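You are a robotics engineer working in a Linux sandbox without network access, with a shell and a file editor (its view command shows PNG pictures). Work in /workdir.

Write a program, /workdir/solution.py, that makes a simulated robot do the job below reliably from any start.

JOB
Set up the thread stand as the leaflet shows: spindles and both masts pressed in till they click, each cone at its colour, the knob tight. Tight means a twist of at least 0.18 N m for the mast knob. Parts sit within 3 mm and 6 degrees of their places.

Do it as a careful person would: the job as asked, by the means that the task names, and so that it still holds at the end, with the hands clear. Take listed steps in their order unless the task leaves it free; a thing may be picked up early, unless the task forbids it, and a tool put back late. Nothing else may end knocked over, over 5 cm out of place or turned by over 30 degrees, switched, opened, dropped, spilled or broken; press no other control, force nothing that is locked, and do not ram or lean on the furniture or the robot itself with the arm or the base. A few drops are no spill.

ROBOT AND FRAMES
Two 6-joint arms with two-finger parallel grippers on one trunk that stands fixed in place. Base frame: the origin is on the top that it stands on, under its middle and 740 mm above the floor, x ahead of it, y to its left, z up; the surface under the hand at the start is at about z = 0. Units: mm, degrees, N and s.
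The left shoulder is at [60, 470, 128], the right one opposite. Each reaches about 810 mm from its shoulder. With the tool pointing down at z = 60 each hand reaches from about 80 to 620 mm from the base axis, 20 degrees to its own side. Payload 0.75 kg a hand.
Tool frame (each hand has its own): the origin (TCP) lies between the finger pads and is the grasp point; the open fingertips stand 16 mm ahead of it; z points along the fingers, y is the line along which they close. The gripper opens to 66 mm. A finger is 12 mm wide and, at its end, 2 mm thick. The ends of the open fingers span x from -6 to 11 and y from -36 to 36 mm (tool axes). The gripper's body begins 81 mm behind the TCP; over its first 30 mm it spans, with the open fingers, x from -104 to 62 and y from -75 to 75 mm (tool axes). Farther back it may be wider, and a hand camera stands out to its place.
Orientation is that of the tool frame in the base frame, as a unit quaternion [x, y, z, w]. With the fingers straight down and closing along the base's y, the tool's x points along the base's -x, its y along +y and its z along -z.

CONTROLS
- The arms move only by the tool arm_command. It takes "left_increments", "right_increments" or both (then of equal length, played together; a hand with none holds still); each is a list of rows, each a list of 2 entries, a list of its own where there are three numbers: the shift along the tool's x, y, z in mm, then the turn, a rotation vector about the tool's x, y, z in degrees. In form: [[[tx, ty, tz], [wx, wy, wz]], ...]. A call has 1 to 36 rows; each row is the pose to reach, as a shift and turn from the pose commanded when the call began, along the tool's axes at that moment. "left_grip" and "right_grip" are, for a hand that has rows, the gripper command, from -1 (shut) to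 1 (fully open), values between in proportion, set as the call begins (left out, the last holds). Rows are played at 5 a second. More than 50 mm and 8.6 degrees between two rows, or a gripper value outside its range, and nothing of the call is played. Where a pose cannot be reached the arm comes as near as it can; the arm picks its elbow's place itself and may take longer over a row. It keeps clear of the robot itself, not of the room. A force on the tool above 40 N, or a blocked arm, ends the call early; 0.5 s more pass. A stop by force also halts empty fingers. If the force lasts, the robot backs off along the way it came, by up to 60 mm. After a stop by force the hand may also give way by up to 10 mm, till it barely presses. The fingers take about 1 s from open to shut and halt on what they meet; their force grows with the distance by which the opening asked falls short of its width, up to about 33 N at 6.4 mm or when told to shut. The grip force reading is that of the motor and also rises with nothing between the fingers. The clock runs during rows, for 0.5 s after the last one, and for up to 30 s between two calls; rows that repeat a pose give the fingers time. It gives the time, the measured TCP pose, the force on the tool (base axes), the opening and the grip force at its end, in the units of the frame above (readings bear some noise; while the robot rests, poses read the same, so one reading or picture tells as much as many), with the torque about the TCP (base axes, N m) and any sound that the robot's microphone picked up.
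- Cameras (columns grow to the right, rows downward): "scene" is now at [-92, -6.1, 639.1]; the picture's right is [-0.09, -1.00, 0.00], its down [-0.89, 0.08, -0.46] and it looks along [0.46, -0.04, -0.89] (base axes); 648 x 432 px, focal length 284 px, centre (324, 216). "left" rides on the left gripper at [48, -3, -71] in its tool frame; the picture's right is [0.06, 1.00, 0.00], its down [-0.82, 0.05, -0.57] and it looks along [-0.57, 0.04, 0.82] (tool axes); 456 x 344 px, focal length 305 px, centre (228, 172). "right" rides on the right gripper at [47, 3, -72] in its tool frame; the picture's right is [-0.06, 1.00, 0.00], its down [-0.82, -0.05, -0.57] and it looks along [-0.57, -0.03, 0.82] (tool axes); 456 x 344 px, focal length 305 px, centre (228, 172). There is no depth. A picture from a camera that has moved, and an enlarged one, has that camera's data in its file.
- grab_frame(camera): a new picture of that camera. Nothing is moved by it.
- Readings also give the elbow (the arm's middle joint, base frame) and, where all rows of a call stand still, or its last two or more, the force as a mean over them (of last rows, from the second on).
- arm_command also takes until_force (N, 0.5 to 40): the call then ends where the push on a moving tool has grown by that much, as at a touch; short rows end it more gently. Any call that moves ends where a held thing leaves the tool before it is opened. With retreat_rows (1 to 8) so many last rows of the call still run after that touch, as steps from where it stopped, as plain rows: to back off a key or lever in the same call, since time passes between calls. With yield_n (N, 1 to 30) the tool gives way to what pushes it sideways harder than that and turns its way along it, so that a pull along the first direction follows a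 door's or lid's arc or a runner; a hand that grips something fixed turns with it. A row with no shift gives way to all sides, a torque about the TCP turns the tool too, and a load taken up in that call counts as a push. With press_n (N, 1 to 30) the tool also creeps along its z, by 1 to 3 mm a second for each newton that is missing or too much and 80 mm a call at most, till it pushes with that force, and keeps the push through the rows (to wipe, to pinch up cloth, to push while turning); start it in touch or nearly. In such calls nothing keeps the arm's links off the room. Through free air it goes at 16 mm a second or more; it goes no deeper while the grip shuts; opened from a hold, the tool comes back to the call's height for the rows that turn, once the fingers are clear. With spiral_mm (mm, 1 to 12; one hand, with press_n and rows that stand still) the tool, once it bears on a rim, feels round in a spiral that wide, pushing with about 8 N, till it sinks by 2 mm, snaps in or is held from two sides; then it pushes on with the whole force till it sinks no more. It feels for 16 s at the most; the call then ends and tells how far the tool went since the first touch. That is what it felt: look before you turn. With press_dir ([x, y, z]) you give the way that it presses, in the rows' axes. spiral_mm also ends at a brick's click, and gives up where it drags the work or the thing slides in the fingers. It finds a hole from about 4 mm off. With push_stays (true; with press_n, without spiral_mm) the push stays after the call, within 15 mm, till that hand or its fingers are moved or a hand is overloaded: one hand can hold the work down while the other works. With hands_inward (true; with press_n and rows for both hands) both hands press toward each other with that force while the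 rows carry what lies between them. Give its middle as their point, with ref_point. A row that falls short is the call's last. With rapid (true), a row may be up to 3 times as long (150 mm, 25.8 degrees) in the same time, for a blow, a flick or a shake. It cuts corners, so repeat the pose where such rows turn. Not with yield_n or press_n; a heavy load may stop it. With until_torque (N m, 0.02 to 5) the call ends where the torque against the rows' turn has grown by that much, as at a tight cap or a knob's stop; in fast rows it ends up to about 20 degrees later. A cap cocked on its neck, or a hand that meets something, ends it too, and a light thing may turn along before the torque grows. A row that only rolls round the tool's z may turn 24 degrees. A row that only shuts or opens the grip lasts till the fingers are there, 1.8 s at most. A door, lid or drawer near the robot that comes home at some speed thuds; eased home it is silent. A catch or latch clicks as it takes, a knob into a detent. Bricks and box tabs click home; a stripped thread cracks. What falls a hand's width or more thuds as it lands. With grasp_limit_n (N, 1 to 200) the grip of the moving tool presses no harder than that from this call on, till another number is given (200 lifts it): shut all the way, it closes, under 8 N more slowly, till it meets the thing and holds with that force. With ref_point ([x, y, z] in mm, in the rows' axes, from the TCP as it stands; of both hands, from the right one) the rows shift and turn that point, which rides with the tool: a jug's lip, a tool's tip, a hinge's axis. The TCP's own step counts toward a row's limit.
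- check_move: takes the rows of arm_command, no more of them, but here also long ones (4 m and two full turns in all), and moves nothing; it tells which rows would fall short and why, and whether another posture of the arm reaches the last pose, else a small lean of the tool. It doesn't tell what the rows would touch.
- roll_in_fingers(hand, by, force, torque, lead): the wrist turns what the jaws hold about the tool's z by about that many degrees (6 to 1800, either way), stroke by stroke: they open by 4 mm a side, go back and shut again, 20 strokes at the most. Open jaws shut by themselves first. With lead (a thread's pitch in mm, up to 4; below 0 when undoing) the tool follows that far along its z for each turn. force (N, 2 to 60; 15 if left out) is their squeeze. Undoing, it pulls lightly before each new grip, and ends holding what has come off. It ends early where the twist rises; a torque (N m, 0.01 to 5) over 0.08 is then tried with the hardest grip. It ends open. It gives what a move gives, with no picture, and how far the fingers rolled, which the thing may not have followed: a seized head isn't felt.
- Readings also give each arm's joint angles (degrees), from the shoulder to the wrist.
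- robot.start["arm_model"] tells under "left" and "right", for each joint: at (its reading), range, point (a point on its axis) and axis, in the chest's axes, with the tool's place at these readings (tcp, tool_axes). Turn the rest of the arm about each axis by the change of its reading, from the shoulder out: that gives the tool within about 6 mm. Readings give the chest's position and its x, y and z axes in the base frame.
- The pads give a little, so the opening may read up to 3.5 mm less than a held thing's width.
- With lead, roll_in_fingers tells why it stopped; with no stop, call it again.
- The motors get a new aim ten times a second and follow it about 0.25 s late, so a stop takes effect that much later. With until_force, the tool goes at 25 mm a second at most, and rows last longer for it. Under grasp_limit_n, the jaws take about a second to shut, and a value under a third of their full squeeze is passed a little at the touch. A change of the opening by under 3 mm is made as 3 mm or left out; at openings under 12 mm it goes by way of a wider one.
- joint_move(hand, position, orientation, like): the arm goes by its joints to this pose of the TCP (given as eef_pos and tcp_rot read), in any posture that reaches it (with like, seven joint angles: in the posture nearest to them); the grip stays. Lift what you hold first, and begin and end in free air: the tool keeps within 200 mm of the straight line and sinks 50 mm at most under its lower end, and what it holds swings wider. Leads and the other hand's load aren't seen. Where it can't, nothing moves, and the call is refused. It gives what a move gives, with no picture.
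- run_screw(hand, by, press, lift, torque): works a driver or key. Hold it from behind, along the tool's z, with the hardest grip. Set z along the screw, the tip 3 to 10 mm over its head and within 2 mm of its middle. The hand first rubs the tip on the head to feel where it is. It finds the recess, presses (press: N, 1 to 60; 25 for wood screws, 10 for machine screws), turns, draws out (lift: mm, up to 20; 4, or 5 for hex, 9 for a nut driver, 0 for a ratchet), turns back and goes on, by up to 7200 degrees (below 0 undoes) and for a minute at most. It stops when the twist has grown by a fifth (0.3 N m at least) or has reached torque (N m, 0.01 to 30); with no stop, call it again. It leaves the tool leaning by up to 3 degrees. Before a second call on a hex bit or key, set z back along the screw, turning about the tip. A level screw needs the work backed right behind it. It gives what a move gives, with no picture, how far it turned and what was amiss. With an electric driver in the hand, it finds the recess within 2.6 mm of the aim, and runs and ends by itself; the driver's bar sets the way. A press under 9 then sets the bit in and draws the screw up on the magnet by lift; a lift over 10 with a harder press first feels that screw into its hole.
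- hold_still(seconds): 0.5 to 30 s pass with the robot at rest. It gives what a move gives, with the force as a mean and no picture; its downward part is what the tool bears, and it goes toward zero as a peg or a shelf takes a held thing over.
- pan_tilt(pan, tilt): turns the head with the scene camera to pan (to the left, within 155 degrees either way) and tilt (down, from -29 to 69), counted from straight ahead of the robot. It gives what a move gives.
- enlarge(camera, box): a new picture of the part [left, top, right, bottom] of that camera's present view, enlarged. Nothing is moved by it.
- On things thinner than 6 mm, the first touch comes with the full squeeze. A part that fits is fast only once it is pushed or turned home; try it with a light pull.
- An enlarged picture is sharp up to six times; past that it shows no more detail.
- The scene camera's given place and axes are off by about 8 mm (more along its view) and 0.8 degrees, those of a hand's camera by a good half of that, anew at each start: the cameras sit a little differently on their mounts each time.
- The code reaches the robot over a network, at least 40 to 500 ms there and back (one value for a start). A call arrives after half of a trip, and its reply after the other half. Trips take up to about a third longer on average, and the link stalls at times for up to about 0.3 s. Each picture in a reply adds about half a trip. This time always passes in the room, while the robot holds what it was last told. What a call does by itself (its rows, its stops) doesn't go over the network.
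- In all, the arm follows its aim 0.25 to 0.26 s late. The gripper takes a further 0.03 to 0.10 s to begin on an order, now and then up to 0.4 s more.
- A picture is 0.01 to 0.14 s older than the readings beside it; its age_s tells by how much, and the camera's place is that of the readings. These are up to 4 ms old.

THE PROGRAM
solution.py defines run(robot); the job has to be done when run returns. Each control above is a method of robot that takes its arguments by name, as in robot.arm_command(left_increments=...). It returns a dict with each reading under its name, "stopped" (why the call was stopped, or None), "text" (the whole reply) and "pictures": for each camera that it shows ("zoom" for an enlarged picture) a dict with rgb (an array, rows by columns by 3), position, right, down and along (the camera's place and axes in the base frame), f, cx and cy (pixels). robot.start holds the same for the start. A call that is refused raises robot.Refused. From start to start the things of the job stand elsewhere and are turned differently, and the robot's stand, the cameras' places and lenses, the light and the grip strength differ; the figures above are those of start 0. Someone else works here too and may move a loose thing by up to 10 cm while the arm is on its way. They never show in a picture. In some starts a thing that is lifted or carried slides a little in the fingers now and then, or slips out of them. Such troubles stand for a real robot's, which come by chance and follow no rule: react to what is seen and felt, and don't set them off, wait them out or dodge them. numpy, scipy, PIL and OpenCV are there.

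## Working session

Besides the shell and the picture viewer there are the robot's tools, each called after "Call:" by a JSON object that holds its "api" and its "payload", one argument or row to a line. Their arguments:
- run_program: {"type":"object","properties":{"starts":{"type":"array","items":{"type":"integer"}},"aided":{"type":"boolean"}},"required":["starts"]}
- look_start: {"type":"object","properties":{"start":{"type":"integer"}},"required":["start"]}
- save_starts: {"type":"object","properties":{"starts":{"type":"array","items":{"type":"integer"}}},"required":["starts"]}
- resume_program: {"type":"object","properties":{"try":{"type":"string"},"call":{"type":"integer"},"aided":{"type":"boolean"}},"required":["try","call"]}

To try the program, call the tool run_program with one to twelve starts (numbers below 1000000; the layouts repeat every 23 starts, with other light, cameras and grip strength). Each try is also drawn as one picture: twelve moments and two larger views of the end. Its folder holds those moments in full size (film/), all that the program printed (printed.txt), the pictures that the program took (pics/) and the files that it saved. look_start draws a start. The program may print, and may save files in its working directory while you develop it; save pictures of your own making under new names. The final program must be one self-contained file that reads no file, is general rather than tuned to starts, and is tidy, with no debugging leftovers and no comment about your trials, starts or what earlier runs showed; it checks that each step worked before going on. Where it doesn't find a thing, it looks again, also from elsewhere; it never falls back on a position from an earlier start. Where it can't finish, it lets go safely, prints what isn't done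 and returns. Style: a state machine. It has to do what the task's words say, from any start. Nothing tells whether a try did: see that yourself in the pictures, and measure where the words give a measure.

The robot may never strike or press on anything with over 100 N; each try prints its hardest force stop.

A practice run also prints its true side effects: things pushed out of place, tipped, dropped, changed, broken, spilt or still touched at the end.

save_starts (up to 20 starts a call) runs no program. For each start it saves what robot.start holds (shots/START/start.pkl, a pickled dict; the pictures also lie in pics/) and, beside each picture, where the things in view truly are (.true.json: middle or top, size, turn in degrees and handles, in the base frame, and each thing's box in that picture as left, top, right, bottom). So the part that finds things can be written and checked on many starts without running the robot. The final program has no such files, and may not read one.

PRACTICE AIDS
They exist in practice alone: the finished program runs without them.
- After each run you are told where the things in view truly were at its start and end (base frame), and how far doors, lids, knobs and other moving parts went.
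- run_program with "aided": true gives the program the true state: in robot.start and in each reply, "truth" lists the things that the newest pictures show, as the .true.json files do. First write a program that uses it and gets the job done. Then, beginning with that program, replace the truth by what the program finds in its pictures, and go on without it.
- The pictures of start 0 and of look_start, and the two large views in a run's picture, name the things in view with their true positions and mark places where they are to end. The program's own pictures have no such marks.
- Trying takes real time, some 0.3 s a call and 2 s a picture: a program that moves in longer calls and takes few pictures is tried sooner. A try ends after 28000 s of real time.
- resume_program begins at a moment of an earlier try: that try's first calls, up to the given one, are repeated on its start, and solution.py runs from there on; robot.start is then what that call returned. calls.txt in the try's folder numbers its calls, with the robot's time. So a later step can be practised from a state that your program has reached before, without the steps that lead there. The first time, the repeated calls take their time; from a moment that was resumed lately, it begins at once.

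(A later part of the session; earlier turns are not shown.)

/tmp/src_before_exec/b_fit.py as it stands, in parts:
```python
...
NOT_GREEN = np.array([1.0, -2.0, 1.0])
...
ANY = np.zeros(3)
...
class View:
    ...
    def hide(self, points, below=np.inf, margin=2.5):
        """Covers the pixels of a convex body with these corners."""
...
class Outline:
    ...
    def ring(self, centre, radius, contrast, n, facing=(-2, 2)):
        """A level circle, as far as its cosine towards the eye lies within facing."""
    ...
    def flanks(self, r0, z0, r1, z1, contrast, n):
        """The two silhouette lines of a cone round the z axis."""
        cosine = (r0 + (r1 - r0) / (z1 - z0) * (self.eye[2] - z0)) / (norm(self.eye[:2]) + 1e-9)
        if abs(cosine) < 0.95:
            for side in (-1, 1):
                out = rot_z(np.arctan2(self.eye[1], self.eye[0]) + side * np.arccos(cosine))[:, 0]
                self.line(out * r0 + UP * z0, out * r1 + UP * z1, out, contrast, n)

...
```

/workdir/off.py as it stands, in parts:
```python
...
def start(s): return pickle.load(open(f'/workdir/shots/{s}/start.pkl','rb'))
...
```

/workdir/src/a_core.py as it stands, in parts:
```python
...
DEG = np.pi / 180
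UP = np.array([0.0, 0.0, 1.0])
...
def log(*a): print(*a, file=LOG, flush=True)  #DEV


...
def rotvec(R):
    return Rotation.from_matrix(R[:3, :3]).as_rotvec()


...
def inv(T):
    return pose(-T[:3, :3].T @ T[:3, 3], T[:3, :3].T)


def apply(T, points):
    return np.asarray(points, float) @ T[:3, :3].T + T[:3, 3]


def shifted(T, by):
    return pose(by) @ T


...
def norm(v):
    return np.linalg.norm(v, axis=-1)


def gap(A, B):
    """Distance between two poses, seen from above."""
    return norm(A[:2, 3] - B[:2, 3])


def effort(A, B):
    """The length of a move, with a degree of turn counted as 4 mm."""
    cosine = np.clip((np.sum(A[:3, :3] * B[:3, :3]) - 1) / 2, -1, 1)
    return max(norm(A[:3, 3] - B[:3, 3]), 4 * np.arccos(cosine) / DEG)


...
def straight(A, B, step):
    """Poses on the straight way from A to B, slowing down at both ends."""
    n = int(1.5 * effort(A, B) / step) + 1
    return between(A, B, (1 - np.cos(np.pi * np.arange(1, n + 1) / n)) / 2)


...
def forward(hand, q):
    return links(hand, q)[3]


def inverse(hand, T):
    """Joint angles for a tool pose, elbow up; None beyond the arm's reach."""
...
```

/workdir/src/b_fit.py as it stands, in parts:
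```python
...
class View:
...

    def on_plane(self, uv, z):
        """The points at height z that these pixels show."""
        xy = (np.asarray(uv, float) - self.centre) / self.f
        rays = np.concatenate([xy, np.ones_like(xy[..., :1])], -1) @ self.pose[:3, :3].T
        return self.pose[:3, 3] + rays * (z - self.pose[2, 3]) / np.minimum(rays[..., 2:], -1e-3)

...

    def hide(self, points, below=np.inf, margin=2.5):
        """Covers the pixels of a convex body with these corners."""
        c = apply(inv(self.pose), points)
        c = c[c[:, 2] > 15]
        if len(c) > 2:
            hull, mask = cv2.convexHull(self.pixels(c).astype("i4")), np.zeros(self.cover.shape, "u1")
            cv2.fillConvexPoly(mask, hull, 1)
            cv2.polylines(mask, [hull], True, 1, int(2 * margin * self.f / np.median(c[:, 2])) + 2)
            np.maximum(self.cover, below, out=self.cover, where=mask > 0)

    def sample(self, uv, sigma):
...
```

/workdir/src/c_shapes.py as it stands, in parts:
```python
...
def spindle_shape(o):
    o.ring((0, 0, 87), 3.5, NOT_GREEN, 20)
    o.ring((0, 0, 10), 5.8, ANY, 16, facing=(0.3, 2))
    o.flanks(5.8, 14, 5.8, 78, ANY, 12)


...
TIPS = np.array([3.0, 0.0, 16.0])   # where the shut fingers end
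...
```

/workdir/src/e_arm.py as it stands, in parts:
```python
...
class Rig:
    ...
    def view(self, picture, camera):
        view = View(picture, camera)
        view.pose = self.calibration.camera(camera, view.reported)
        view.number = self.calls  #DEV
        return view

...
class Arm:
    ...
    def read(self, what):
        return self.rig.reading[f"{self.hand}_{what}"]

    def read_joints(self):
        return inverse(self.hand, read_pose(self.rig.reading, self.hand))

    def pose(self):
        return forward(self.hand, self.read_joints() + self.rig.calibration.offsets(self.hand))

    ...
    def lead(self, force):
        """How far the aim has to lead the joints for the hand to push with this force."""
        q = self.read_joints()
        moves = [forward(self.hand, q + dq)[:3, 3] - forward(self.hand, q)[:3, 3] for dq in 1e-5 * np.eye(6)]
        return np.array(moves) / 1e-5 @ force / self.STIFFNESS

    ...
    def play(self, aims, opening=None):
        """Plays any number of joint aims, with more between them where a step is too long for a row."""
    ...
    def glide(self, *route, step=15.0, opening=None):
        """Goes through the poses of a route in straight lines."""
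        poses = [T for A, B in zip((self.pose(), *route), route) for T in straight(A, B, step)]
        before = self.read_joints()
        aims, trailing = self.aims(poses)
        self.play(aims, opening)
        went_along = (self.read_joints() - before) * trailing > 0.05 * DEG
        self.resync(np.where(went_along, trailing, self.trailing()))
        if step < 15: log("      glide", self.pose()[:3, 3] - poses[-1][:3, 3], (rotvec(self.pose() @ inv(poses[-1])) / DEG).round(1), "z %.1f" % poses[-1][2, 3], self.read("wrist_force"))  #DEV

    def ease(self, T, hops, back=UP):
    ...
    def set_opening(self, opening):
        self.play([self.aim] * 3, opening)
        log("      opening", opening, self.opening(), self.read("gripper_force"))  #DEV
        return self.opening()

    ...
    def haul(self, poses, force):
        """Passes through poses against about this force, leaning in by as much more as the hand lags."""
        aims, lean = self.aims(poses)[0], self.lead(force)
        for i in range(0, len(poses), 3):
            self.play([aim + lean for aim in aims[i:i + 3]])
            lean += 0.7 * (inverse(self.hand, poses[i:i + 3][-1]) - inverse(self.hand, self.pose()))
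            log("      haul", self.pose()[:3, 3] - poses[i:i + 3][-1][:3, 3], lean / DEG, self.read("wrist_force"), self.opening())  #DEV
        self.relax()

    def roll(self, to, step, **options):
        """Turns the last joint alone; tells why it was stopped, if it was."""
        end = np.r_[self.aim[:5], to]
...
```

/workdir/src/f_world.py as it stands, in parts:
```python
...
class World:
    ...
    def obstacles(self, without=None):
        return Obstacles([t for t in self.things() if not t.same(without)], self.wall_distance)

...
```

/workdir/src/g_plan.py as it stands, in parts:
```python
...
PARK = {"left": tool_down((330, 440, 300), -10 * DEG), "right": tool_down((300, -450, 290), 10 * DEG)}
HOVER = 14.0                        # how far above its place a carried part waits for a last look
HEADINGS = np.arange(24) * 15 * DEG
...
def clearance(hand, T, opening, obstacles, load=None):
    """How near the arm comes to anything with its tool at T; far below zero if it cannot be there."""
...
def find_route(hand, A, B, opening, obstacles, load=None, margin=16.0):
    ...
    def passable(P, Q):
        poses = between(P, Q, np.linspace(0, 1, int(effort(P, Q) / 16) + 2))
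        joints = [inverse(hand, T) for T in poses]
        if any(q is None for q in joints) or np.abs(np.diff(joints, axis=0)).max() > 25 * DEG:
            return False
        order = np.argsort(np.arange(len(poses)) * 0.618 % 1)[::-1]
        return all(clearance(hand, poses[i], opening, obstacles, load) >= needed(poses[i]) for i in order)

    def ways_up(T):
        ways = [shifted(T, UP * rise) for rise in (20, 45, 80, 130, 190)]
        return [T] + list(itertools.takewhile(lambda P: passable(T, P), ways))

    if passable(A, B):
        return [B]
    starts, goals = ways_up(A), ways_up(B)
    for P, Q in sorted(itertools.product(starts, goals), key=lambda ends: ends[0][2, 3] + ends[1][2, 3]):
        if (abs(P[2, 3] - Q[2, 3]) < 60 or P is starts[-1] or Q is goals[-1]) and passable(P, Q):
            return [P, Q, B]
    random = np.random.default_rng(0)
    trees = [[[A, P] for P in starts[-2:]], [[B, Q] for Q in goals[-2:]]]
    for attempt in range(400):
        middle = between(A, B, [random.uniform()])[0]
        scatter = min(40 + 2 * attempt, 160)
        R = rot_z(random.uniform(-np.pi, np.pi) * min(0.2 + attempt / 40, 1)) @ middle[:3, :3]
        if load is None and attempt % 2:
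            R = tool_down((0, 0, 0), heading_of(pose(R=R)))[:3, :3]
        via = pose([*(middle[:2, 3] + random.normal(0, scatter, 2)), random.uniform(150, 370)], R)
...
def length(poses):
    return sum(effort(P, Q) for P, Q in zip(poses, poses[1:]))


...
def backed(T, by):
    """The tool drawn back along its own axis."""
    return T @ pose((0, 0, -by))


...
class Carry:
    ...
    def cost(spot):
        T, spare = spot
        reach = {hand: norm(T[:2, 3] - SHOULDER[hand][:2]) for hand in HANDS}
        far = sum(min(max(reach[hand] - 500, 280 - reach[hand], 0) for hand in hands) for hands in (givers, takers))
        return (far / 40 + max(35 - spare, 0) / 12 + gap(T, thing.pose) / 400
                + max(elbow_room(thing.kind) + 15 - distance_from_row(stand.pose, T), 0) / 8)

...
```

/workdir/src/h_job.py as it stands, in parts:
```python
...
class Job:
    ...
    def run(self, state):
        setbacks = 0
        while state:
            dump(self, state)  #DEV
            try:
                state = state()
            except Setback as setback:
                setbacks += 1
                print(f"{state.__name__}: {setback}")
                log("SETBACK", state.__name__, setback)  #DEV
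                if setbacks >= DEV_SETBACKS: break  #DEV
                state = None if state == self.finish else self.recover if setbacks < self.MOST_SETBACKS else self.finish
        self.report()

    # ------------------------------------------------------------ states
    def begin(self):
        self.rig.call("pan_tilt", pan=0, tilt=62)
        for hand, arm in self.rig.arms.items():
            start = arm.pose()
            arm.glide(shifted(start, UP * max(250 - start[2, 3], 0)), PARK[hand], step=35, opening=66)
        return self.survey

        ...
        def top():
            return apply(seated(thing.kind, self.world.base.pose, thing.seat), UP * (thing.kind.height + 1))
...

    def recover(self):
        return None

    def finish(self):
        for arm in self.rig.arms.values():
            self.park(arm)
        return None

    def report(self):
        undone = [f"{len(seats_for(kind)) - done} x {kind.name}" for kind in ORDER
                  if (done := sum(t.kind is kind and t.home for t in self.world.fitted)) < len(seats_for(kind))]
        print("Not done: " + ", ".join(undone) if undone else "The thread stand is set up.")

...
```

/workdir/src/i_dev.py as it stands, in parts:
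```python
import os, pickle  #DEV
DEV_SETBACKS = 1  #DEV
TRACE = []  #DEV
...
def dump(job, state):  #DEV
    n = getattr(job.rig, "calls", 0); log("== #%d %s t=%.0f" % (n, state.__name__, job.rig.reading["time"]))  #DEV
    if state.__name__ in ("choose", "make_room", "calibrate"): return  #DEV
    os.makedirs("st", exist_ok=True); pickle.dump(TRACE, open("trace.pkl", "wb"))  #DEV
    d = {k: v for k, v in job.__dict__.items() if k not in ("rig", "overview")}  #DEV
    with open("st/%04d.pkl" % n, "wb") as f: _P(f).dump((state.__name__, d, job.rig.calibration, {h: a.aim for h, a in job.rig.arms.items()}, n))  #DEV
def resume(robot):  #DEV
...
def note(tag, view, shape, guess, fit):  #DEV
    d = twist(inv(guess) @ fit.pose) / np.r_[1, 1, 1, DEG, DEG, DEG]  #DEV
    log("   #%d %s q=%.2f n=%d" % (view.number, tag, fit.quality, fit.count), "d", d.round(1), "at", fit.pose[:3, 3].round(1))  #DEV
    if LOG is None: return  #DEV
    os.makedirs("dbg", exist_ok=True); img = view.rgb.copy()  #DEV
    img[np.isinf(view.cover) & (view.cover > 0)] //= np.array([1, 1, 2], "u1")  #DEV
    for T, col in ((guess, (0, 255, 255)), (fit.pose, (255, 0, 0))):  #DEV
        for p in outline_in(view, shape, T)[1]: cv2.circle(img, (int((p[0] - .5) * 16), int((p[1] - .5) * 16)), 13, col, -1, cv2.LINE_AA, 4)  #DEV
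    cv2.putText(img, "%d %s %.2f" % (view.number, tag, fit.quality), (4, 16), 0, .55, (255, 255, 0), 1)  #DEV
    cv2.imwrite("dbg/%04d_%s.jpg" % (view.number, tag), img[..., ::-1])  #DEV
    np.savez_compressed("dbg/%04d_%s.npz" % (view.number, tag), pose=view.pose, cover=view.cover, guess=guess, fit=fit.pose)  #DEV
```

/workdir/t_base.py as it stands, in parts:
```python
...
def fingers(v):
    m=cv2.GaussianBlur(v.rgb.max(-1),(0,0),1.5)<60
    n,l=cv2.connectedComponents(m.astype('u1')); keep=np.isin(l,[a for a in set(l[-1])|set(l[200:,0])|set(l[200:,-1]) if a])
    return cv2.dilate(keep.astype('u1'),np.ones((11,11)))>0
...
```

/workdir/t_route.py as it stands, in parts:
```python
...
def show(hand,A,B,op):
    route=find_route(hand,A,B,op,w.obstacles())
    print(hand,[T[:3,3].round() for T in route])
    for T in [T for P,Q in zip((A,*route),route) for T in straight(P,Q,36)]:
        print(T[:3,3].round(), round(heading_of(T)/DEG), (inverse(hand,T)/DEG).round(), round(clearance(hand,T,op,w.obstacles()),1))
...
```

```bash
cd /workdir && python3 - <<'EOF'
import re
def sub(f,a,b,n=1):
    s=open(f).read(); assert s.count(a)>=1,(f,a); open(f,'w').write(s.replace(a,b) if n==0 else s.replace(a,b,n))
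B='src/b_fit.py'
sub(B,'''    def on_plane(self, uv, z):
        """The points at height z that these pixels show."""
        xy = (np.asarray(uv, float) - self.centre) / self.f
        rays = np.concatenate([xy, np.ones_like(xy[..., :1])], -1) @ self.pose[:3, :3].T
''','''    def rays(self, uv):
        xy = (np.asarray(uv, float) - self.centre) / self.f
        return np.concatenate([xy, np.ones_like(xy[..., :1])], -1) @ self.pose[:3, :3].T

    def on_plane(self, uv, z):
        """The points at height z that these pixels show."""
        rays = self.rays(uv)
''')
sub(B,'''    def hide(self, points, below=np.inf, margin=2.5):
        """Covers the pixels of a convex body with these corners."""
''','''    def hide(self, points, top=np.inf, margin=2.5):
        """Covers what lies behind a convex body with these corners, up to the height top."""
''')
sub(B,'''            np.maximum(self.cover, below, out=self.cover, where=mask > 0)
''','''            v, u = np.nonzero(mask)
            rays, middle = self.rays(np.c_[u, v]), points[:, :2].mean(0)
            away = max(norm(middle - self.pose[:2, 3]) - norm(points[:, :2] - middle).max(), 0)
            met = self.pose[2, 3] + away * rays[:, 2] / (norm(rays[:, :2]) + 1e-9)
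            self.cover[v, u] = np.maximum(self.cover[v, u], np.minimum(met, top))
''')
sub('src/c_shapes.py','''    o.ring((0, 0, 87), 3.5, NOT_GREEN, 20)
    o.ring((0, 0, 10), 5.8, ANY, 16, facing=(0.3, 2))
    o.flanks(5.8, 14, 5.8, 78, ANY, 12)''','''    o.ring((0, 0, 87), 3.5, NOT_GREEN, 28)
    o.ring((0, 0, 10), 5.8, ANY, 16, facing=(0.3, 2))
    o.flanks(5.8, 14, 5.8, 78, ANY, 8)''')
E='src/e_arm.py'
sub(E,'''        poses = [T for A, B in zip((self.pose(), *route), route) for T in straight(A, B, step)]
        before = self.read_joints()
''','''        self.follow([T for A, B in zip((self.pose(), *route), route) for T in straight(A, B, step)], opening)
        if step < 15: log("      glide", self.pose()[:3, 3] - route[-1][:3, 3], (rotvec(self.pose() @ inv(route[-1])) / DEG).round(1), "z %.1f" % route[-1][2, 3], self.read("wrist_force"))  #DEV

    def swing(self, T, opening=None):
        """Goes to T with every joint turning evenly."""
        joints = np.linspace(inverse(self.hand, self.pose()), inverse(self.hand, T), int(effort(self.pose(), T) / 30) + 2)
        self.follow([forward(self.hand, q) for q in joints[1:]], opening)

    def follow(self, poses, opening=None):
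        before = self.read_joints()
''')
sub(E,'''        if step < 15: log("      glide", self.pose()[:3, 3] - poses[-1][:3, 3], (rotvec(self.pose() @ inv(poses[-1])) / DEG).round(1), "z %.1f" % poses[-1][2, 3], self.read("wrist_force"))  #DEV
''','')
sub(E,'''        """Passes through poses against about this force, leaning in by as much more as the hand lags."""
        aims, lean = self.aims(poses)[0], self.lead(force)
        for i in range(0, len(poses), 3):
            self.play([aim + lean for aim in aims[i:i + 3]])
''','''        """Passes through poses against about this force, leaning in by as much more as the hand lags.

        It ends early when what it holds begins to work out of the fingers.
        """
        aims, lean, opening = self.aims(poses)[0], self.lead(force), self.opening()
        for i in range(0, len(poses), 3):
            if self.opening() < opening - 0.25:
                break
            self.play([aim + lean for aim in aims[i:i + 3]])
''')
G='src/g_plan.py'
sub(G,'''    if passable(A, B):
        return [B]
    starts, goals = ways_up(A), ways_up(B)
    for P, Q in sorted(itertools.product(starts, goals), key=lambda ends: ends[0][2, 3] + ends[1][2, 3]):
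        if (abs(P[2, 3] - Q[2, 3]) < 60 or P is starts[-1] or Q is goals[-1]) and passable(P, Q):
            return [P, Q, B]
''','''    def cost(ends):
        lowest = [apply(T, [TIPS] if load is None else load)[:, 2].min() for T in ends]
        return length([A, *ends, B]) + min(gap(A, B), 300) / 100 * np.maximum(CRUISE - np.array(lowest), 0).sum()

    starts, goals = ways_up(A), ways_up(B)
    for P, Q in sorted(itertools.product(starts, goals), key=cost):
        if passable(P, Q):
            return [P] * (P is not A) + [Q] + [B] * (Q is not B)
''')
sub(G,'''HOVER = 14.0 ''','''CRUISE = 135.0                      # long ways are taken at a height that clears any loose part
HOVER = 14.0 ''')
H='src/h_job.py'
sub(H,'''            start = arm.pose()
            arm.glide(shifted(start, UP * max(250 - start[2, 3], 0)), PARK[hand], step=35, opening=66)
''','''            arm.swing(PARK[hand], 66)
''')
sub(H,'''    def recover(self):
        return None
''','''    def recover(self):
        if self.held is not None:
            return None
        for arm in self.rig.arms.values():
            if effort(arm.pose(), PARK[arm.hand]) > 40:
                arm.set_opening(min(max(arm.opening() + 16, 30), 66))
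                if clearance(arm.hand, arm.pose(), arm.opening(), self.world.obstacles()) < 12:
                    arm.glide(backed(arm.pose(), 45), step=10)
        return self.survey
''')
sub(H,'''        self.report()
''','''        pickle.dump(TRACE, open("trace.pkl", "wb"))  #DEV
        self.report()
''')
sub('src/i_dev.py','DEV_SETBACKS = 1','DEV_SETBACKS = 3')
sub('src/i_dev.py','''    img[np.isinf(view.cover) & (view.cover > 0)] //=''','''    img[view.cover > 0] //=''')
EOF
python3 build.py && sed -n 1,60p t_sim.py
```

```text
1950 lines
from t_plan import *
import traceback
def sim(s,verbose=False):
    w=load(s);at=dict(PARK);out=[];t0=time.time();worst=0
    def go(hand,T,opening,obs,load=None):
        other='left' if hand=='right' else 'right'
        if at[other] is not PARK[other]: find_route(other,at[other],PARK[other],50,w.obstacles());at[other]=PARK[other]
        r=find_route(hand,at[hand],T,opening,obs,load);n=length([at[hand]]+r);at[hand]=T
        if n>1500: out.append(f'[long {n:.0f}]')
    def do(c):
        th=c.thing;k=th.kind;G=th.pose@holding(k,c.pick_spin,c.tilt)
        go(c.hand,backed(G,stand_off(k)),wide_for(k),w.obstacles())
        at[c.hand]=shifted(G,UP*c.rise_at_pick());H=holding(k,0,c.tilt);D=c.goal@holding(k,c.place_spin,c.tilt)
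        go(c.hand,shifted(D,UP*c.rise_at_goal()),k.width,w.obstacles(th),apply(inv(H),k.skin))
        at[c.hand]=backed(D,stand_off(k)-8)
        if th.slot: w.slots.remove(th.slot);th.slot=None
        else: w.loose.remove(th)
        th.pose=c.goal;th.seat=c.seat;(w.loose if c.seat is None else w.fitted).append(th)
        if c.seat is None or c.cost>2.5 or k in (CONE,KNOB): out.append(f"{'>' if c.seat is None else ''}{k.name.split()[-1][:3]}{c.hand[0].upper()}{c.tilt/DEG:.0f}"+(f'({c.cost:.1f})' if c.cost>2.5 else ''))
        if c.seat is not None and k in CLICK_IN:
            h,T=plan_press(apply(th.pose,UP*k.height),w.obstacles(th),c.hand);go(h,shifted(T,UP*14),0,w.obstacles())
            if h!='right' or T[2,2]>-.999: out.append(f'p{h[0]}{np.arccos(-T[2,2])/DEG:.0f}')
    try:
        m=plan_move(w)
        for th in m.in_the_way: do(plan_set_aside(w,th,m.end,m.swept()))
        for p in m.pulls:
            go(p.hand,backed(p.poses[0]@p.grip,45),66,w.obstacles());old=footprint(w.base.pose,BASE.solids,15);w.move_base(p.poses[-1]);at[p.hand]=backed(p.poses[-1]@p.grip,30);w.bare|=old;out.append('pull'+p.hand[0])
        n=0
        while (k:=due(w)) and n<23:
            n+=1;things=[t for t in w.racked()+w.loose if t.kind is k]
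            if not things: out.append('missing '+k.name);break
            c=plan_fitting(w,things);w.bare|=footprint(c.thing.pose,c.thing.kind.solids,10);do(c)
    except Setback as e: out.append('FAIL '+str(e))
    except Exception: traceback.print_exc()
    print(s,'%.0fs'%(time.time()-t0),*out,flush=True);return w
if __name__=='__main__':
    for s in map(int,sys.argv[1:]): sim(s)
```

Call:
{"api": "run_program", "payload": {
  "starts": [1,2,3,4,5,6,7,8]
}}

```text
start 1: the program ran to its end; ended at 331 s after 174 calls; force stops 0; side effects: none; picture: runs/030_start1/film.png
truly, at the start (base frame, mm): thread stand base middle [430.0, 27.0, 20.0], turned -5.0 degrees; cone holder middle [549.0, -408.0, 16.0], turned 143.0 degrees; overlock cone middle [242.0, 154.0, 48.0], turned 76.0 degrees; cone holder middle [180.0, -302.0, 16.0], turned 70.0 degrees; overlock cone middle [118.0, 193.0, 48.0], turned 169.0 degrees; cone holder middle [323.0, -495.0, 16.0], turned 118.0 degrees; overlock cone middle [389.0, 362.0, 48.0], turned -151.0 degrees; cone holder middle [506.0, -292.0, 16.0], turned 53.0 degrees; overlock cone middle [239.0, 420.0, 48.0], turned 155.0 degrees; thread guide bar middle [293.0, -71.0, 7.0], turned 178.0 degrees; spindle middle [389.0, -192.0, 59.0], turned -89.0 degrees; spindle middle [390.0, -230.0, 59.0], turned -89.0 degrees; spindle middle [390.0, -268.0, 59.0], turned -89.0 degrees; spindle middle [391.0, -306.0, 59.0], turned -89.0 degrees; lower mast middle [392.0, -346.0, 83.0], turned -89.0 degrees; mast extension middle [311.0, -284.0, 58.0], turned -72.0 degrees
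truly, at the end (base frame, mm): thread stand base middle [252.0, -83.0, 20.0], turned 19.0 degrees; cone holder middle [549.0, -408.0, 16.0], turned 143.0 degrees; overlock cone middle [242.0, 154.0, 48.0], turned 76.0 degrees; cone holder middle [180.0, -302.0, 16.0], turned 70.0 degrees; overlock cone middle [118.0, 193.0, 48.0], turned 169.0 degrees; cone holder middle [323.0, -495.0, 16.0], turned 118.0 degrees; overlock cone middle [389.0, 362.0, 48.0], turned -151.0 degrees; cone holder middle [506.0, -292.0, 16.0], turned 53.0 degrees; overlock cone middle [239.0, 420.0, 48.0], turned 155.0 degrees; thread guide bar middle [98.0, -245.0, 7.0], turned -150.0 degrees; spindle middle [388.0, -33.0, 56.0], turned -13.0 degrees; spindle middle [389.0, -230.0, 59.0], turned -89.0 degrees; spindle middle [390.0, -268.0, 59.0], turned -89.0 degrees; spindle middle [391.0, -306.0, 59.0], turned -89.0 degrees; lower mast middle [392.0, -346.0, 83.0], turned -89.0 degrees; mast extension middle [311.0, -284.0, 58.0], turned -72.0 degrees
haul: the base is not where it was
haul: the base is not where it was
pick: the spindle is not where it was
Not done: 3 x spindle, 4 x cone holder, 4 x cone, 1 x lower mast, 1 x mast extension, 1 x guide bar, 1 x knob

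start 2: the program ran to its end; ended at 506 s after 243 calls; force stops 0; side effects: holder is still touched; picture: runs/030_start2/film.png
truly, at the start (base frame, mm): thread stand base middle [343.0, 31.0, 20.0], turned -91.0 degrees; cone holder middle [392.0, -355.0, 16.0], turned -105.0 degrees; overlock cone middle [385.0, 315.0, 48.0], turned -83.0 degrees; cone holder middle [458.0, -460.0, 16.0], turned 153.0 degrees; overlock cone middle [291.0, 288.0, 48.0], turned -74.0 degrees; cone holder middle [484.0, 6.0, 16.0], turned -91.0 degrees; overlock cone middle [387.0, 406.0, 48.0], turned 93.0 degrees; cone holder middle [240.0, -169.0, 16.0], turned 98.0 degrees; overlock cone middle [297.0, 488.0, 48.0], turned 175.0 degrees; thread guide bar middle [170.0, 85.0, 7.0], turned -59.0 degrees; spindle middle [480.0, -203.0, 59.0], turned -78.0 degrees; spindle middle [488.0, -240.0, 59.0], turned -78.0 degrees; spindle middle [495.0, -277.0, 59.0], turned -78.0 degrees; spindle middle [503.0, -314.0, 59.0], turned -78.0 degrees; lower mast middle [511.0, -353.0, 83.0], turned -78.0 degrees; mast extension middle [309.0, -390.0, 58.0], turned -106.0 degrees
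truly, at the end (base frame, mm): thread stand base middle [326.0, -123.0, 20.0], turned -86.0 degrees; cone holder middle [392.0, -355.0, 16.0], turned -105.0 degrees; overlock cone middle [385.0, 315.0, 48.0], turned -83.0 degrees; cone holder middle [458.0, -460.0, 16.0], turned 153.0 degrees; overlock cone middle [291.0, 288.0, 48.0], turned -74.0 degrees; cone holder middle [484.0, 6.0, 16.0], turned -91.0 degrees; overlock cone middle [387.0, 406.0, 48.0], turned 93.0 degrees; cone holder middle [240.0, -167.0, 16.0], turned 105.0 degrees; overlock cone middle [297.0, 488.0, 48.0], turned 175.0 degrees; thread guide bar middle [170.0, 85.0, 7.0], turned -59.0 degrees; spindle middle [320.0, 22.0, 56.0], turned -87.0 degrees; spindle middle [326.0, -63.0, 56.0], turned -73.0 degrees; lower mast middle [510.0, -354.0, 83.0], turned -77.0 degrees; mast extension middle [309.0, -390.0, 58.0], turned -106.0 degrees; mast knob middle [151.0, -235.0, 9.0], turned -31.0 degrees; spindle block middle [493.0, -280.0, 13.0], turned -77.0 degrees
pick: the spindle is not where it was
pick: the fingers did not get hold of the cone holder
pick: the fingers did not get hold of the cone holder
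Not done: 4 x cone holder, 4 x cone, 1 x lower mast, 1 x mast extension, 1 x guide bar, 1 x knob

start 3: the program ran to its end; ended at 501 s after 245 calls; force stops 0; side effects: spindle is still touched; picture: runs/030_start3/film.png
truly, at the start (base frame, mm): thread stand base middle [294.0, -5.0, 20.0], turned -90.0 degrees; cone holder middle [502.0, -167.0, 16.0], turned -117.0 degrees; overlock cone middle [341.0, 274.0, 48.0], turned -106.0 degrees; cone holder middle [11.0, -195.0, 16.0], turned 80.0 degrees; overlock cone middle [98.0, 224.0, 48.0], turned 128.0 degrees; cone holder middle [262.0, -267.0, 16.0], turned 111.0 degrees; overlock cone middle [302.0, 418.0, 48.0], turned -13.0 degrees; cone holder middle [274.0, -519.0, 16.0], turned -41.0 degrees; overlock cone middle [65.0, 329.0, 48.0], turned -64.0 degrees; thread guide bar middle [107.0, 0.0, 7.0], turned 97.0 degrees; spindle middle [361.0, -294.0, 59.0], turned -70.0 degrees; spindle middle [374.0, -329.0, 59.0], turned -70.0 degrees; spindle middle [387.0, -365.0, 59.0], turned -70.0 degrees; spindle middle [400.0, -401.0, 59.0], turned -70.0 degrees; lower mast middle [414.0, -438.0, 83.0], turned -70.0 degrees; mast extension middle [303.0, -424.0, 58.0], turned -121.0 degrees
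truly, at the end (base frame, mm): thread stand base middle [246.0, -68.0, 20.0], turned -73.0 degrees; overlock cone middle [341.0, 274.0, 48.0], turned -106.0 degrees; cone holder middle [232.0, -9.0, 39.0], turned 52.0 degrees; overlock cone middle [98.0, 224.0, 48.0], turned 128.0 degrees; cone holder middle [207.0, 71.0, 39.0], turned 143.0 degrees; overlock cone middle [302.0, 418.0, 48.0], turned -13.0 degrees; cone holder middle [274.0, -519.0, 16.0], turned -41.0 degrees; overlock cone middle [65.0, 329.0, 48.0], turned -64.0 degrees; thread guide bar middle [107.0, 0.0, 7.0], turned 97.0 degrees; spindle middle [208.0, 72.0, 56.0], turned 16.0 degrees; spindle middle [232.0, -9.0, 56.0], turned -27.0 degrees; spindle middle [267.0, -124.0, 56.0], turned -27.0 degrees; spindle middle [292.0, -206.0, 56.0], turned -41.0 degrees; lower mast middle [411.0, -439.0, 83.0], turned -68.0 degrees; mast extension middle [303.0, -424.0, 58.0], turned -121.0 degrees; mast knob middle [6.0, -348.0, 9.0], turned 8.0 degrees
place: the right arm was stopped: stopped in row 6 (right hand): the held thing left the tool; the commanded pose is now the measured one
Not done: 3 x cone holder, 4 x cone, 1 x lower mast, 1 x mast extension, 1 x guide bar, 1 x knob

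start 4: the program ran to its end; ended at 629 s after 319 calls; force stops 0; side effects: holder on the floor; spindle is still touched; picture: runs/030_start4/film.png
truly, at the start (base frame, mm): thread stand base middle [367.0, 70.0, 20.0], turned 93.0 degrees; cone holder middle [82.0, -250.0, 16.0], turned -122.0 degrees; overlock cone middle [318.0, 311.0, 48.0], turned -11.0 degrees; cone holder middle [138.0, -54.0, 16.0], turned -88.0 degrees; overlock cone middle [171.0, 254.0, 48.0], turned 131.0 degrees; cone holder middle [488.0, -454.0, 16.0], turned 68.0 degrees; overlock cone middle [356.0, 428.0, 48.0], turned 18.0 degrees; cone holder middle [541.0, -251.0, 16.0], turned 62.0 degrees; overlock cone middle [203.0, 371.0, 48.0], turned 53.0 degrees; thread guide bar middle [237.0, -10.0, 7.0], turned -89.0 degrees; spindle middle [306.0, -164.0, 59.0], turned -59.0 degrees; spindle middle [326.0, -197.0, 59.0], turned -59.0 degrees; spindle middle [346.0, -229.0, 59.0], turned -59.0 degrees; spindle middle [365.0, -262.0, 59.0], turned -59.0 degrees; lower mast middle [386.0, -296.0, 83.0], turned -59.0 degrees; mast extension middle [243.0, -232.0, 58.0], turned -53.0 degrees
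truly, at the end (base frame, mm): thread stand base middle [202.0, -51.0, 20.0], turned 48.0 degrees; cone holder middle [82.0, -250.0, 16.0], turned -122.0 degrees; overlock cone middle [101.0, 80.0, 48.0], turned -49.0 degrees; cone holder middle [-37.0, -216.0, 25.0], turned -52.0 degrees; overlock cone middle [171.0, 254.0, 48.0], turned 131.0 degrees; cone holder middle [488.0, -454.0, 16.0], turned 68.0 degrees; overlock cone middle [356.0, 428.0, 48.0], turned 18.0 degrees; cone holder middle [541.0, -251.0, 16.0], turned 62.0 degrees; thread guide bar middle [317.0, -352.0, 7.0], turned 166.0 degrees; spindle middle [160.0, -94.0, 56.0], turned 19.0 degrees; spindle middle [103.0, -157.0, 56.0], turned 49.0 degrees; lower mast middle [384.0, -298.0, 83.0], turned -59.0 degrees; mast extension middle [243.0, -232.0, 58.0], turned -53.0 degrees; mast knob middle [345.0, -441.0, 9.0], turned 113.0 degrees; spindle block middle [345.0, -233.0, 13.0], turned -59.0 degrees
pick: the spindle is not where it was
place: the left arm was stopped: stopped in row 8 (left hand): the held thing left the tool; the commanded pose is now the measured one
Not done: 4 x cone holder, 4 x cone, 1 x lower mast, 1 x mast extension, 1 x guide bar, 1 x knob

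start 5: the program ran to its end; ended at 994 s after 486 calls; force stops 0; side effects: none; picture: runs/030_start5/film.png
truly, at the start (base frame, mm): thread stand base middle [373.0, 34.0, 20.0], turned -96.0 degrees; cone holder middle [158.0, -109.0, 16.0], turned 161.0 degrees; overlock cone middle [414.0, 300.0, 48.0], turned 146.0 degrees; cone holder middle [186.0, -306.0, 16.0], turned -32.0 degrees; overlock cone middle [203.0, 277.0, 48.0], turned 85.0 degrees; cone holder middle [579.0, -158.0, 16.0], turned -119.0 degrees; overlock cone middle [353.0, 442.0, 48.0], turned 8.0 degrees; cone holder middle [161.0, -202.0, 16.0], turned 148.0 degrees; overlock cone middle [184.0, 375.0, 48.0], turned -147.0 degrees; thread guide bar middle [156.0, 81.0, 7.0], turned -122.0 degrees; spindle middle [393.0, -229.0, 59.0], turned -87.0 degrees; spindle middle [395.0, -267.0, 59.0], turned -87.0 degrees; spindle middle [397.0, -305.0, 59.0], turned -87.0 degrees; spindle middle [399.0, -343.0, 59.0], turned -87.0 degrees; lower mast middle [401.0, -383.0, 83.0], turned -87.0 degrees; mast extension middle [334.0, -301.0, 58.0], turned -53.0 degrees
truly, at the end (base frame, mm): 
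pick: the yellow cone is not where it was
place: the right arm was stopped: stopped in row 6 (right hand): the held thing left the tool; the commanded pose is now the measured one
Not done: 1 x guide bar, 1 x knob

start 6: the program ran to its end; ended at 1233 s after 635 calls; force stops 0; side effects: none; picture: runs/030_start6/film.png
truly, at the start (base frame, mm): thread stand base middle [306.0, 46.0, 20.0], turned -84.0 degrees; cone holder middle [509.0, -382.0, 16.0], turned 14.0 degrees; overlock cone middle [421.0, 300.0, 48.0], turned -96.0 degrees; cone holder middle [290.0, -214.0, 16.0], turned 61.0 degrees; overlock cone middle [295.0, 314.0, 48.0], turned -78.0 degrees; cone holder middle [425.0, -7.0, 16.0], turned -89.0 degrees; overlock cone middle [427.0, 388.0, 48.0], turned -13.0 degrees; cone holder middle [209.0, -314.0, 16.0], turned -70.0 degrees; overlock cone middle [341.0, 496.0, 48.0], turned -160.0 degrees; thread guide bar middle [151.0, 111.0, 7.0], turned -78.0 degrees; spindle middle [426.0, -130.0, 59.0], turned -61.0 degrees; spindle middle [445.0, -164.0, 59.0], turned -61.0 degrees; spindle middle [463.0, -197.0, 59.0], turned -61.0 degrees; spindle middle [481.0, -230.0, 59.0], turned -61.0 degrees; lower mast middle [501.0, -265.0, 83.0], turned -61.0 degrees; mast extension middle [386.0, -356.0, 58.0], turned -119.0 degrees
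truly, at the end (base frame, mm): thread stand base middle [310.0, -110.0, 20.0], turned -68.0 degrees; cone holder middle [368.0, -243.0, 39.0], turned 36.0 degrees; overlock cone middle [261.0, 24.0, 75.0], turned -134.0 degrees; overlock cone middle [293.0, -53.0, 75.0], turned -55.0 degrees; cone holder middle [292.0, -53.0, 39.0], turned -95.0 degrees; overlock cone middle [337.0, -165.0, 75.0], turned -8.0 degrees; cone holder middle [336.0, -164.0, 39.0], turned -78.0 degrees; overlock cone middle [368.0, -244.0, 75.0], turned 28.0 degrees; thread guide bar middle [313.0, -108.0, 248.0], turned -69.0 degrees; spindle middle [260.0, 26.0, 56.0], turned -39.0 degrees; lower mast middle [314.0, -108.0, 90.0], turned -68.0 degrees; mast extension middle [314.0, -108.0, 209.0], turned -68.0 degrees; mast knob middle [314.0, -108.0, 264.0], turned -113.0 degrees; leaflet middle [611.0, 300.0, 133.0], turned -97.0 degrees; spindle block middle [461.0, -201.0, 13.0], turned -60.0 degrees
press: the spindle did not click
pick: the spindle is not where it was
The thread stand is set up.

start 7: the program ran to its end; ended at 132 s after 63 calls; force stops 0; side effects: none; picture: runs/030_start7/film.png
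truly, at the start (base frame, mm): thread stand base middle [522.0, -22.0, 20.0], turned -11.0 degrees; cone holder middle [547.0, -221.0, 16.0], turned 141.0 degrees; overlock cone middle [357.0, 182.0, 48.0], turned -120.0 degrees; cone holder middle [146.0, -122.0, 16.0], turned 164.0 degrees; overlock cone middle [242.0, 272.0, 48.0], turned 4.0 degrees; cone holder middle [137.0, 0.0, 16.0], turned -39.0 degrees; overlock cone middle [319.0, 394.0, 48.0], turned -53.0 degrees; cone holder middle [283.0, -173.0, 16.0], turned 109.0 degrees; overlock cone middle [300.0, 494.0, 48.0], turned 2.0 degrees; thread guide bar middle [269.0, 42.0, 7.0], turned -93.0 degrees; spindle middle [419.0, -210.0, 59.0], turned -91.0 degrees; spindle middle [418.0, -248.0, 59.0], turned -91.0 degrees; spindle middle [418.0, -286.0, 59.0], turned -91.0 degrees; spindle middle [417.0, -324.0, 59.0], turned -91.0 degrees; lower mast middle [416.0, -364.0, 83.0], turned -91.0 degrees; mast extension middle [292.0, -346.0, 58.0], turned -112.0 degrees
truly, at the end (base frame, mm): thread stand base middle [522.0, -22.0, 20.0], turned -11.0 degrees; cone holder middle [547.0, -221.0, 16.0], turned 141.0 degrees; overlock cone middle [357.0, 182.0, 48.0], turned -120.0 degrees; cone holder middle [146.0, -122.0, 16.0], turned 164.0 degrees; overlock cone middle [242.0, 272.0, 48.0], turned 4.0 degrees; cone holder middle [137.0, 0.0, 16.0], turned -39.0 degrees; overlock cone middle [319.0, 394.0, 48.0], turned -53.0 degrees; cone holder middle [283.0, -173.0, 16.0], turned 109.0 degrees; overlock cone middle [300.0, 494.0, 48.0], turned 2.0 degrees; thread guide bar middle [269.0, 42.0, 7.0], turned -93.0 degrees; spindle middle [419.0, -210.0, 59.0], turned -91.0 degrees; spindle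 middle [418.0, -248.0, 59.0], turned -91.0 degrees; spindle middle [418.0, -286.0, 59.0], turned -91.0 degrees; spindle middle [417.0, -324.0, 59.0], turned -91.0 degrees; lower mast middle [416.0, -364.0, 83.0], turned -91.0 degrees; mast extension middle [292.0, -346.0, 58.0], turned -112.0 degrees
pick: the guide bar is not where it was
pick: the guide bar is not where it was
pick: the guide bar is not where it was
Not done: 4 x spindle, 4 x cone holder, 4 x cone, 1 x lower mast, 1 x mast extension, 1 x guide bar, 1 x knob

start 8: the program ran to its end; ended at 615 s after 266 calls; force stops 0; side effects: none; picture: runs/030_start8/film.png
truly, at the start (base frame, mm): thread stand base middle [334.0, 42.0, 20.0], turned -92.0 degrees; cone holder middle [214.0, -410.0, 16.0], turned 47.0 degrees; overlock cone middle [432.0, 299.0, 48.0], turned -99.0 degrees; cone holder middle [554.0, -193.0, 16.0], turned -17.0 degrees; overlock cone middle [248.0, 281.0, 48.0], turned 104.0 degrees; cone holder middle [465.0, -7.0, 16.0], turned 113.0 degrees; overlock cone middle [379.0, 465.0, 48.0], turned 37.0 degrees; cone holder middle [163.0, -306.0, 16.0], turned -17.0 degrees; overlock cone middle [233.0, 486.0, 48.0], turned 21.0 degrees; thread guide bar middle [194.0, 29.0, 7.0], turned 107.0 degrees; spindle middle [401.0, -258.0, 59.0], turned -89.0 degrees; spindle middle [402.0, -296.0, 59.0], turned -89.0 degrees; spindle middle [403.0, -334.0, 59.0], turned -89.0 degrees; spindle middle [403.0, -372.0, 59.0], turned -89.0 degrees; lower mast middle [404.0, -412.0, 83.0], turned -89.0 degrees; mast extension middle [335.0, -352.0, 58.0], turned -71.0 degrees
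truly, at the end (base frame, mm): thread stand base middle [230.0, -71.0, 20.0], turned -58.0 degrees; cone holder middle [214.0, -410.0, 16.0], turned 47.0 degrees; overlock cone middle [432.0, 299.0, 48.0], turned -99.0 degrees; cone holder middle [554.0, -193.0, 16.0], turned -17.0 degrees; overlock cone middle [248.0, 281.0, 48.0], turned 104.0 degrees; cone holder middle [465.0, -7.0, 16.0], turned 113.0 degrees; overlock cone middle [379.0, 465.0, 48.0], turned 37.0 degrees; cone holder middle [163.0, -306.0, 16.0], turned -17.0 degrees; overlock cone middle [233.0, 486.0, 48.0], turned 21.0 degrees; thread guide bar middle [174.0, -195.0, 7.0], turned 120.0 degrees; spindle middle [157.0, 54.0, 56.0], turned -44.0 degrees; spindle middle [201.0, -18.0, 56.0], turned -43.0 degrees; spindle middle [264.0, -121.0, 56.0], turned -58.0 degrees; spindle middle [308.0, -193.0, 56.0], turned -43.0 degrees; lower mast middle [403.0, -413.0, 83.0], turned -88.0 degrees; mast knob middle [302.0, -299.0, 9.0], turned 179.0 degrees
haul: the base is not where it was
pick: the cone holder is not where it was
pick: the cone holder is not where it was
Not done: 4 x cone holder, 4 x cone, 1 x lower mast, 1 x mast extension, 1 x guide bar, 1 x knob
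```

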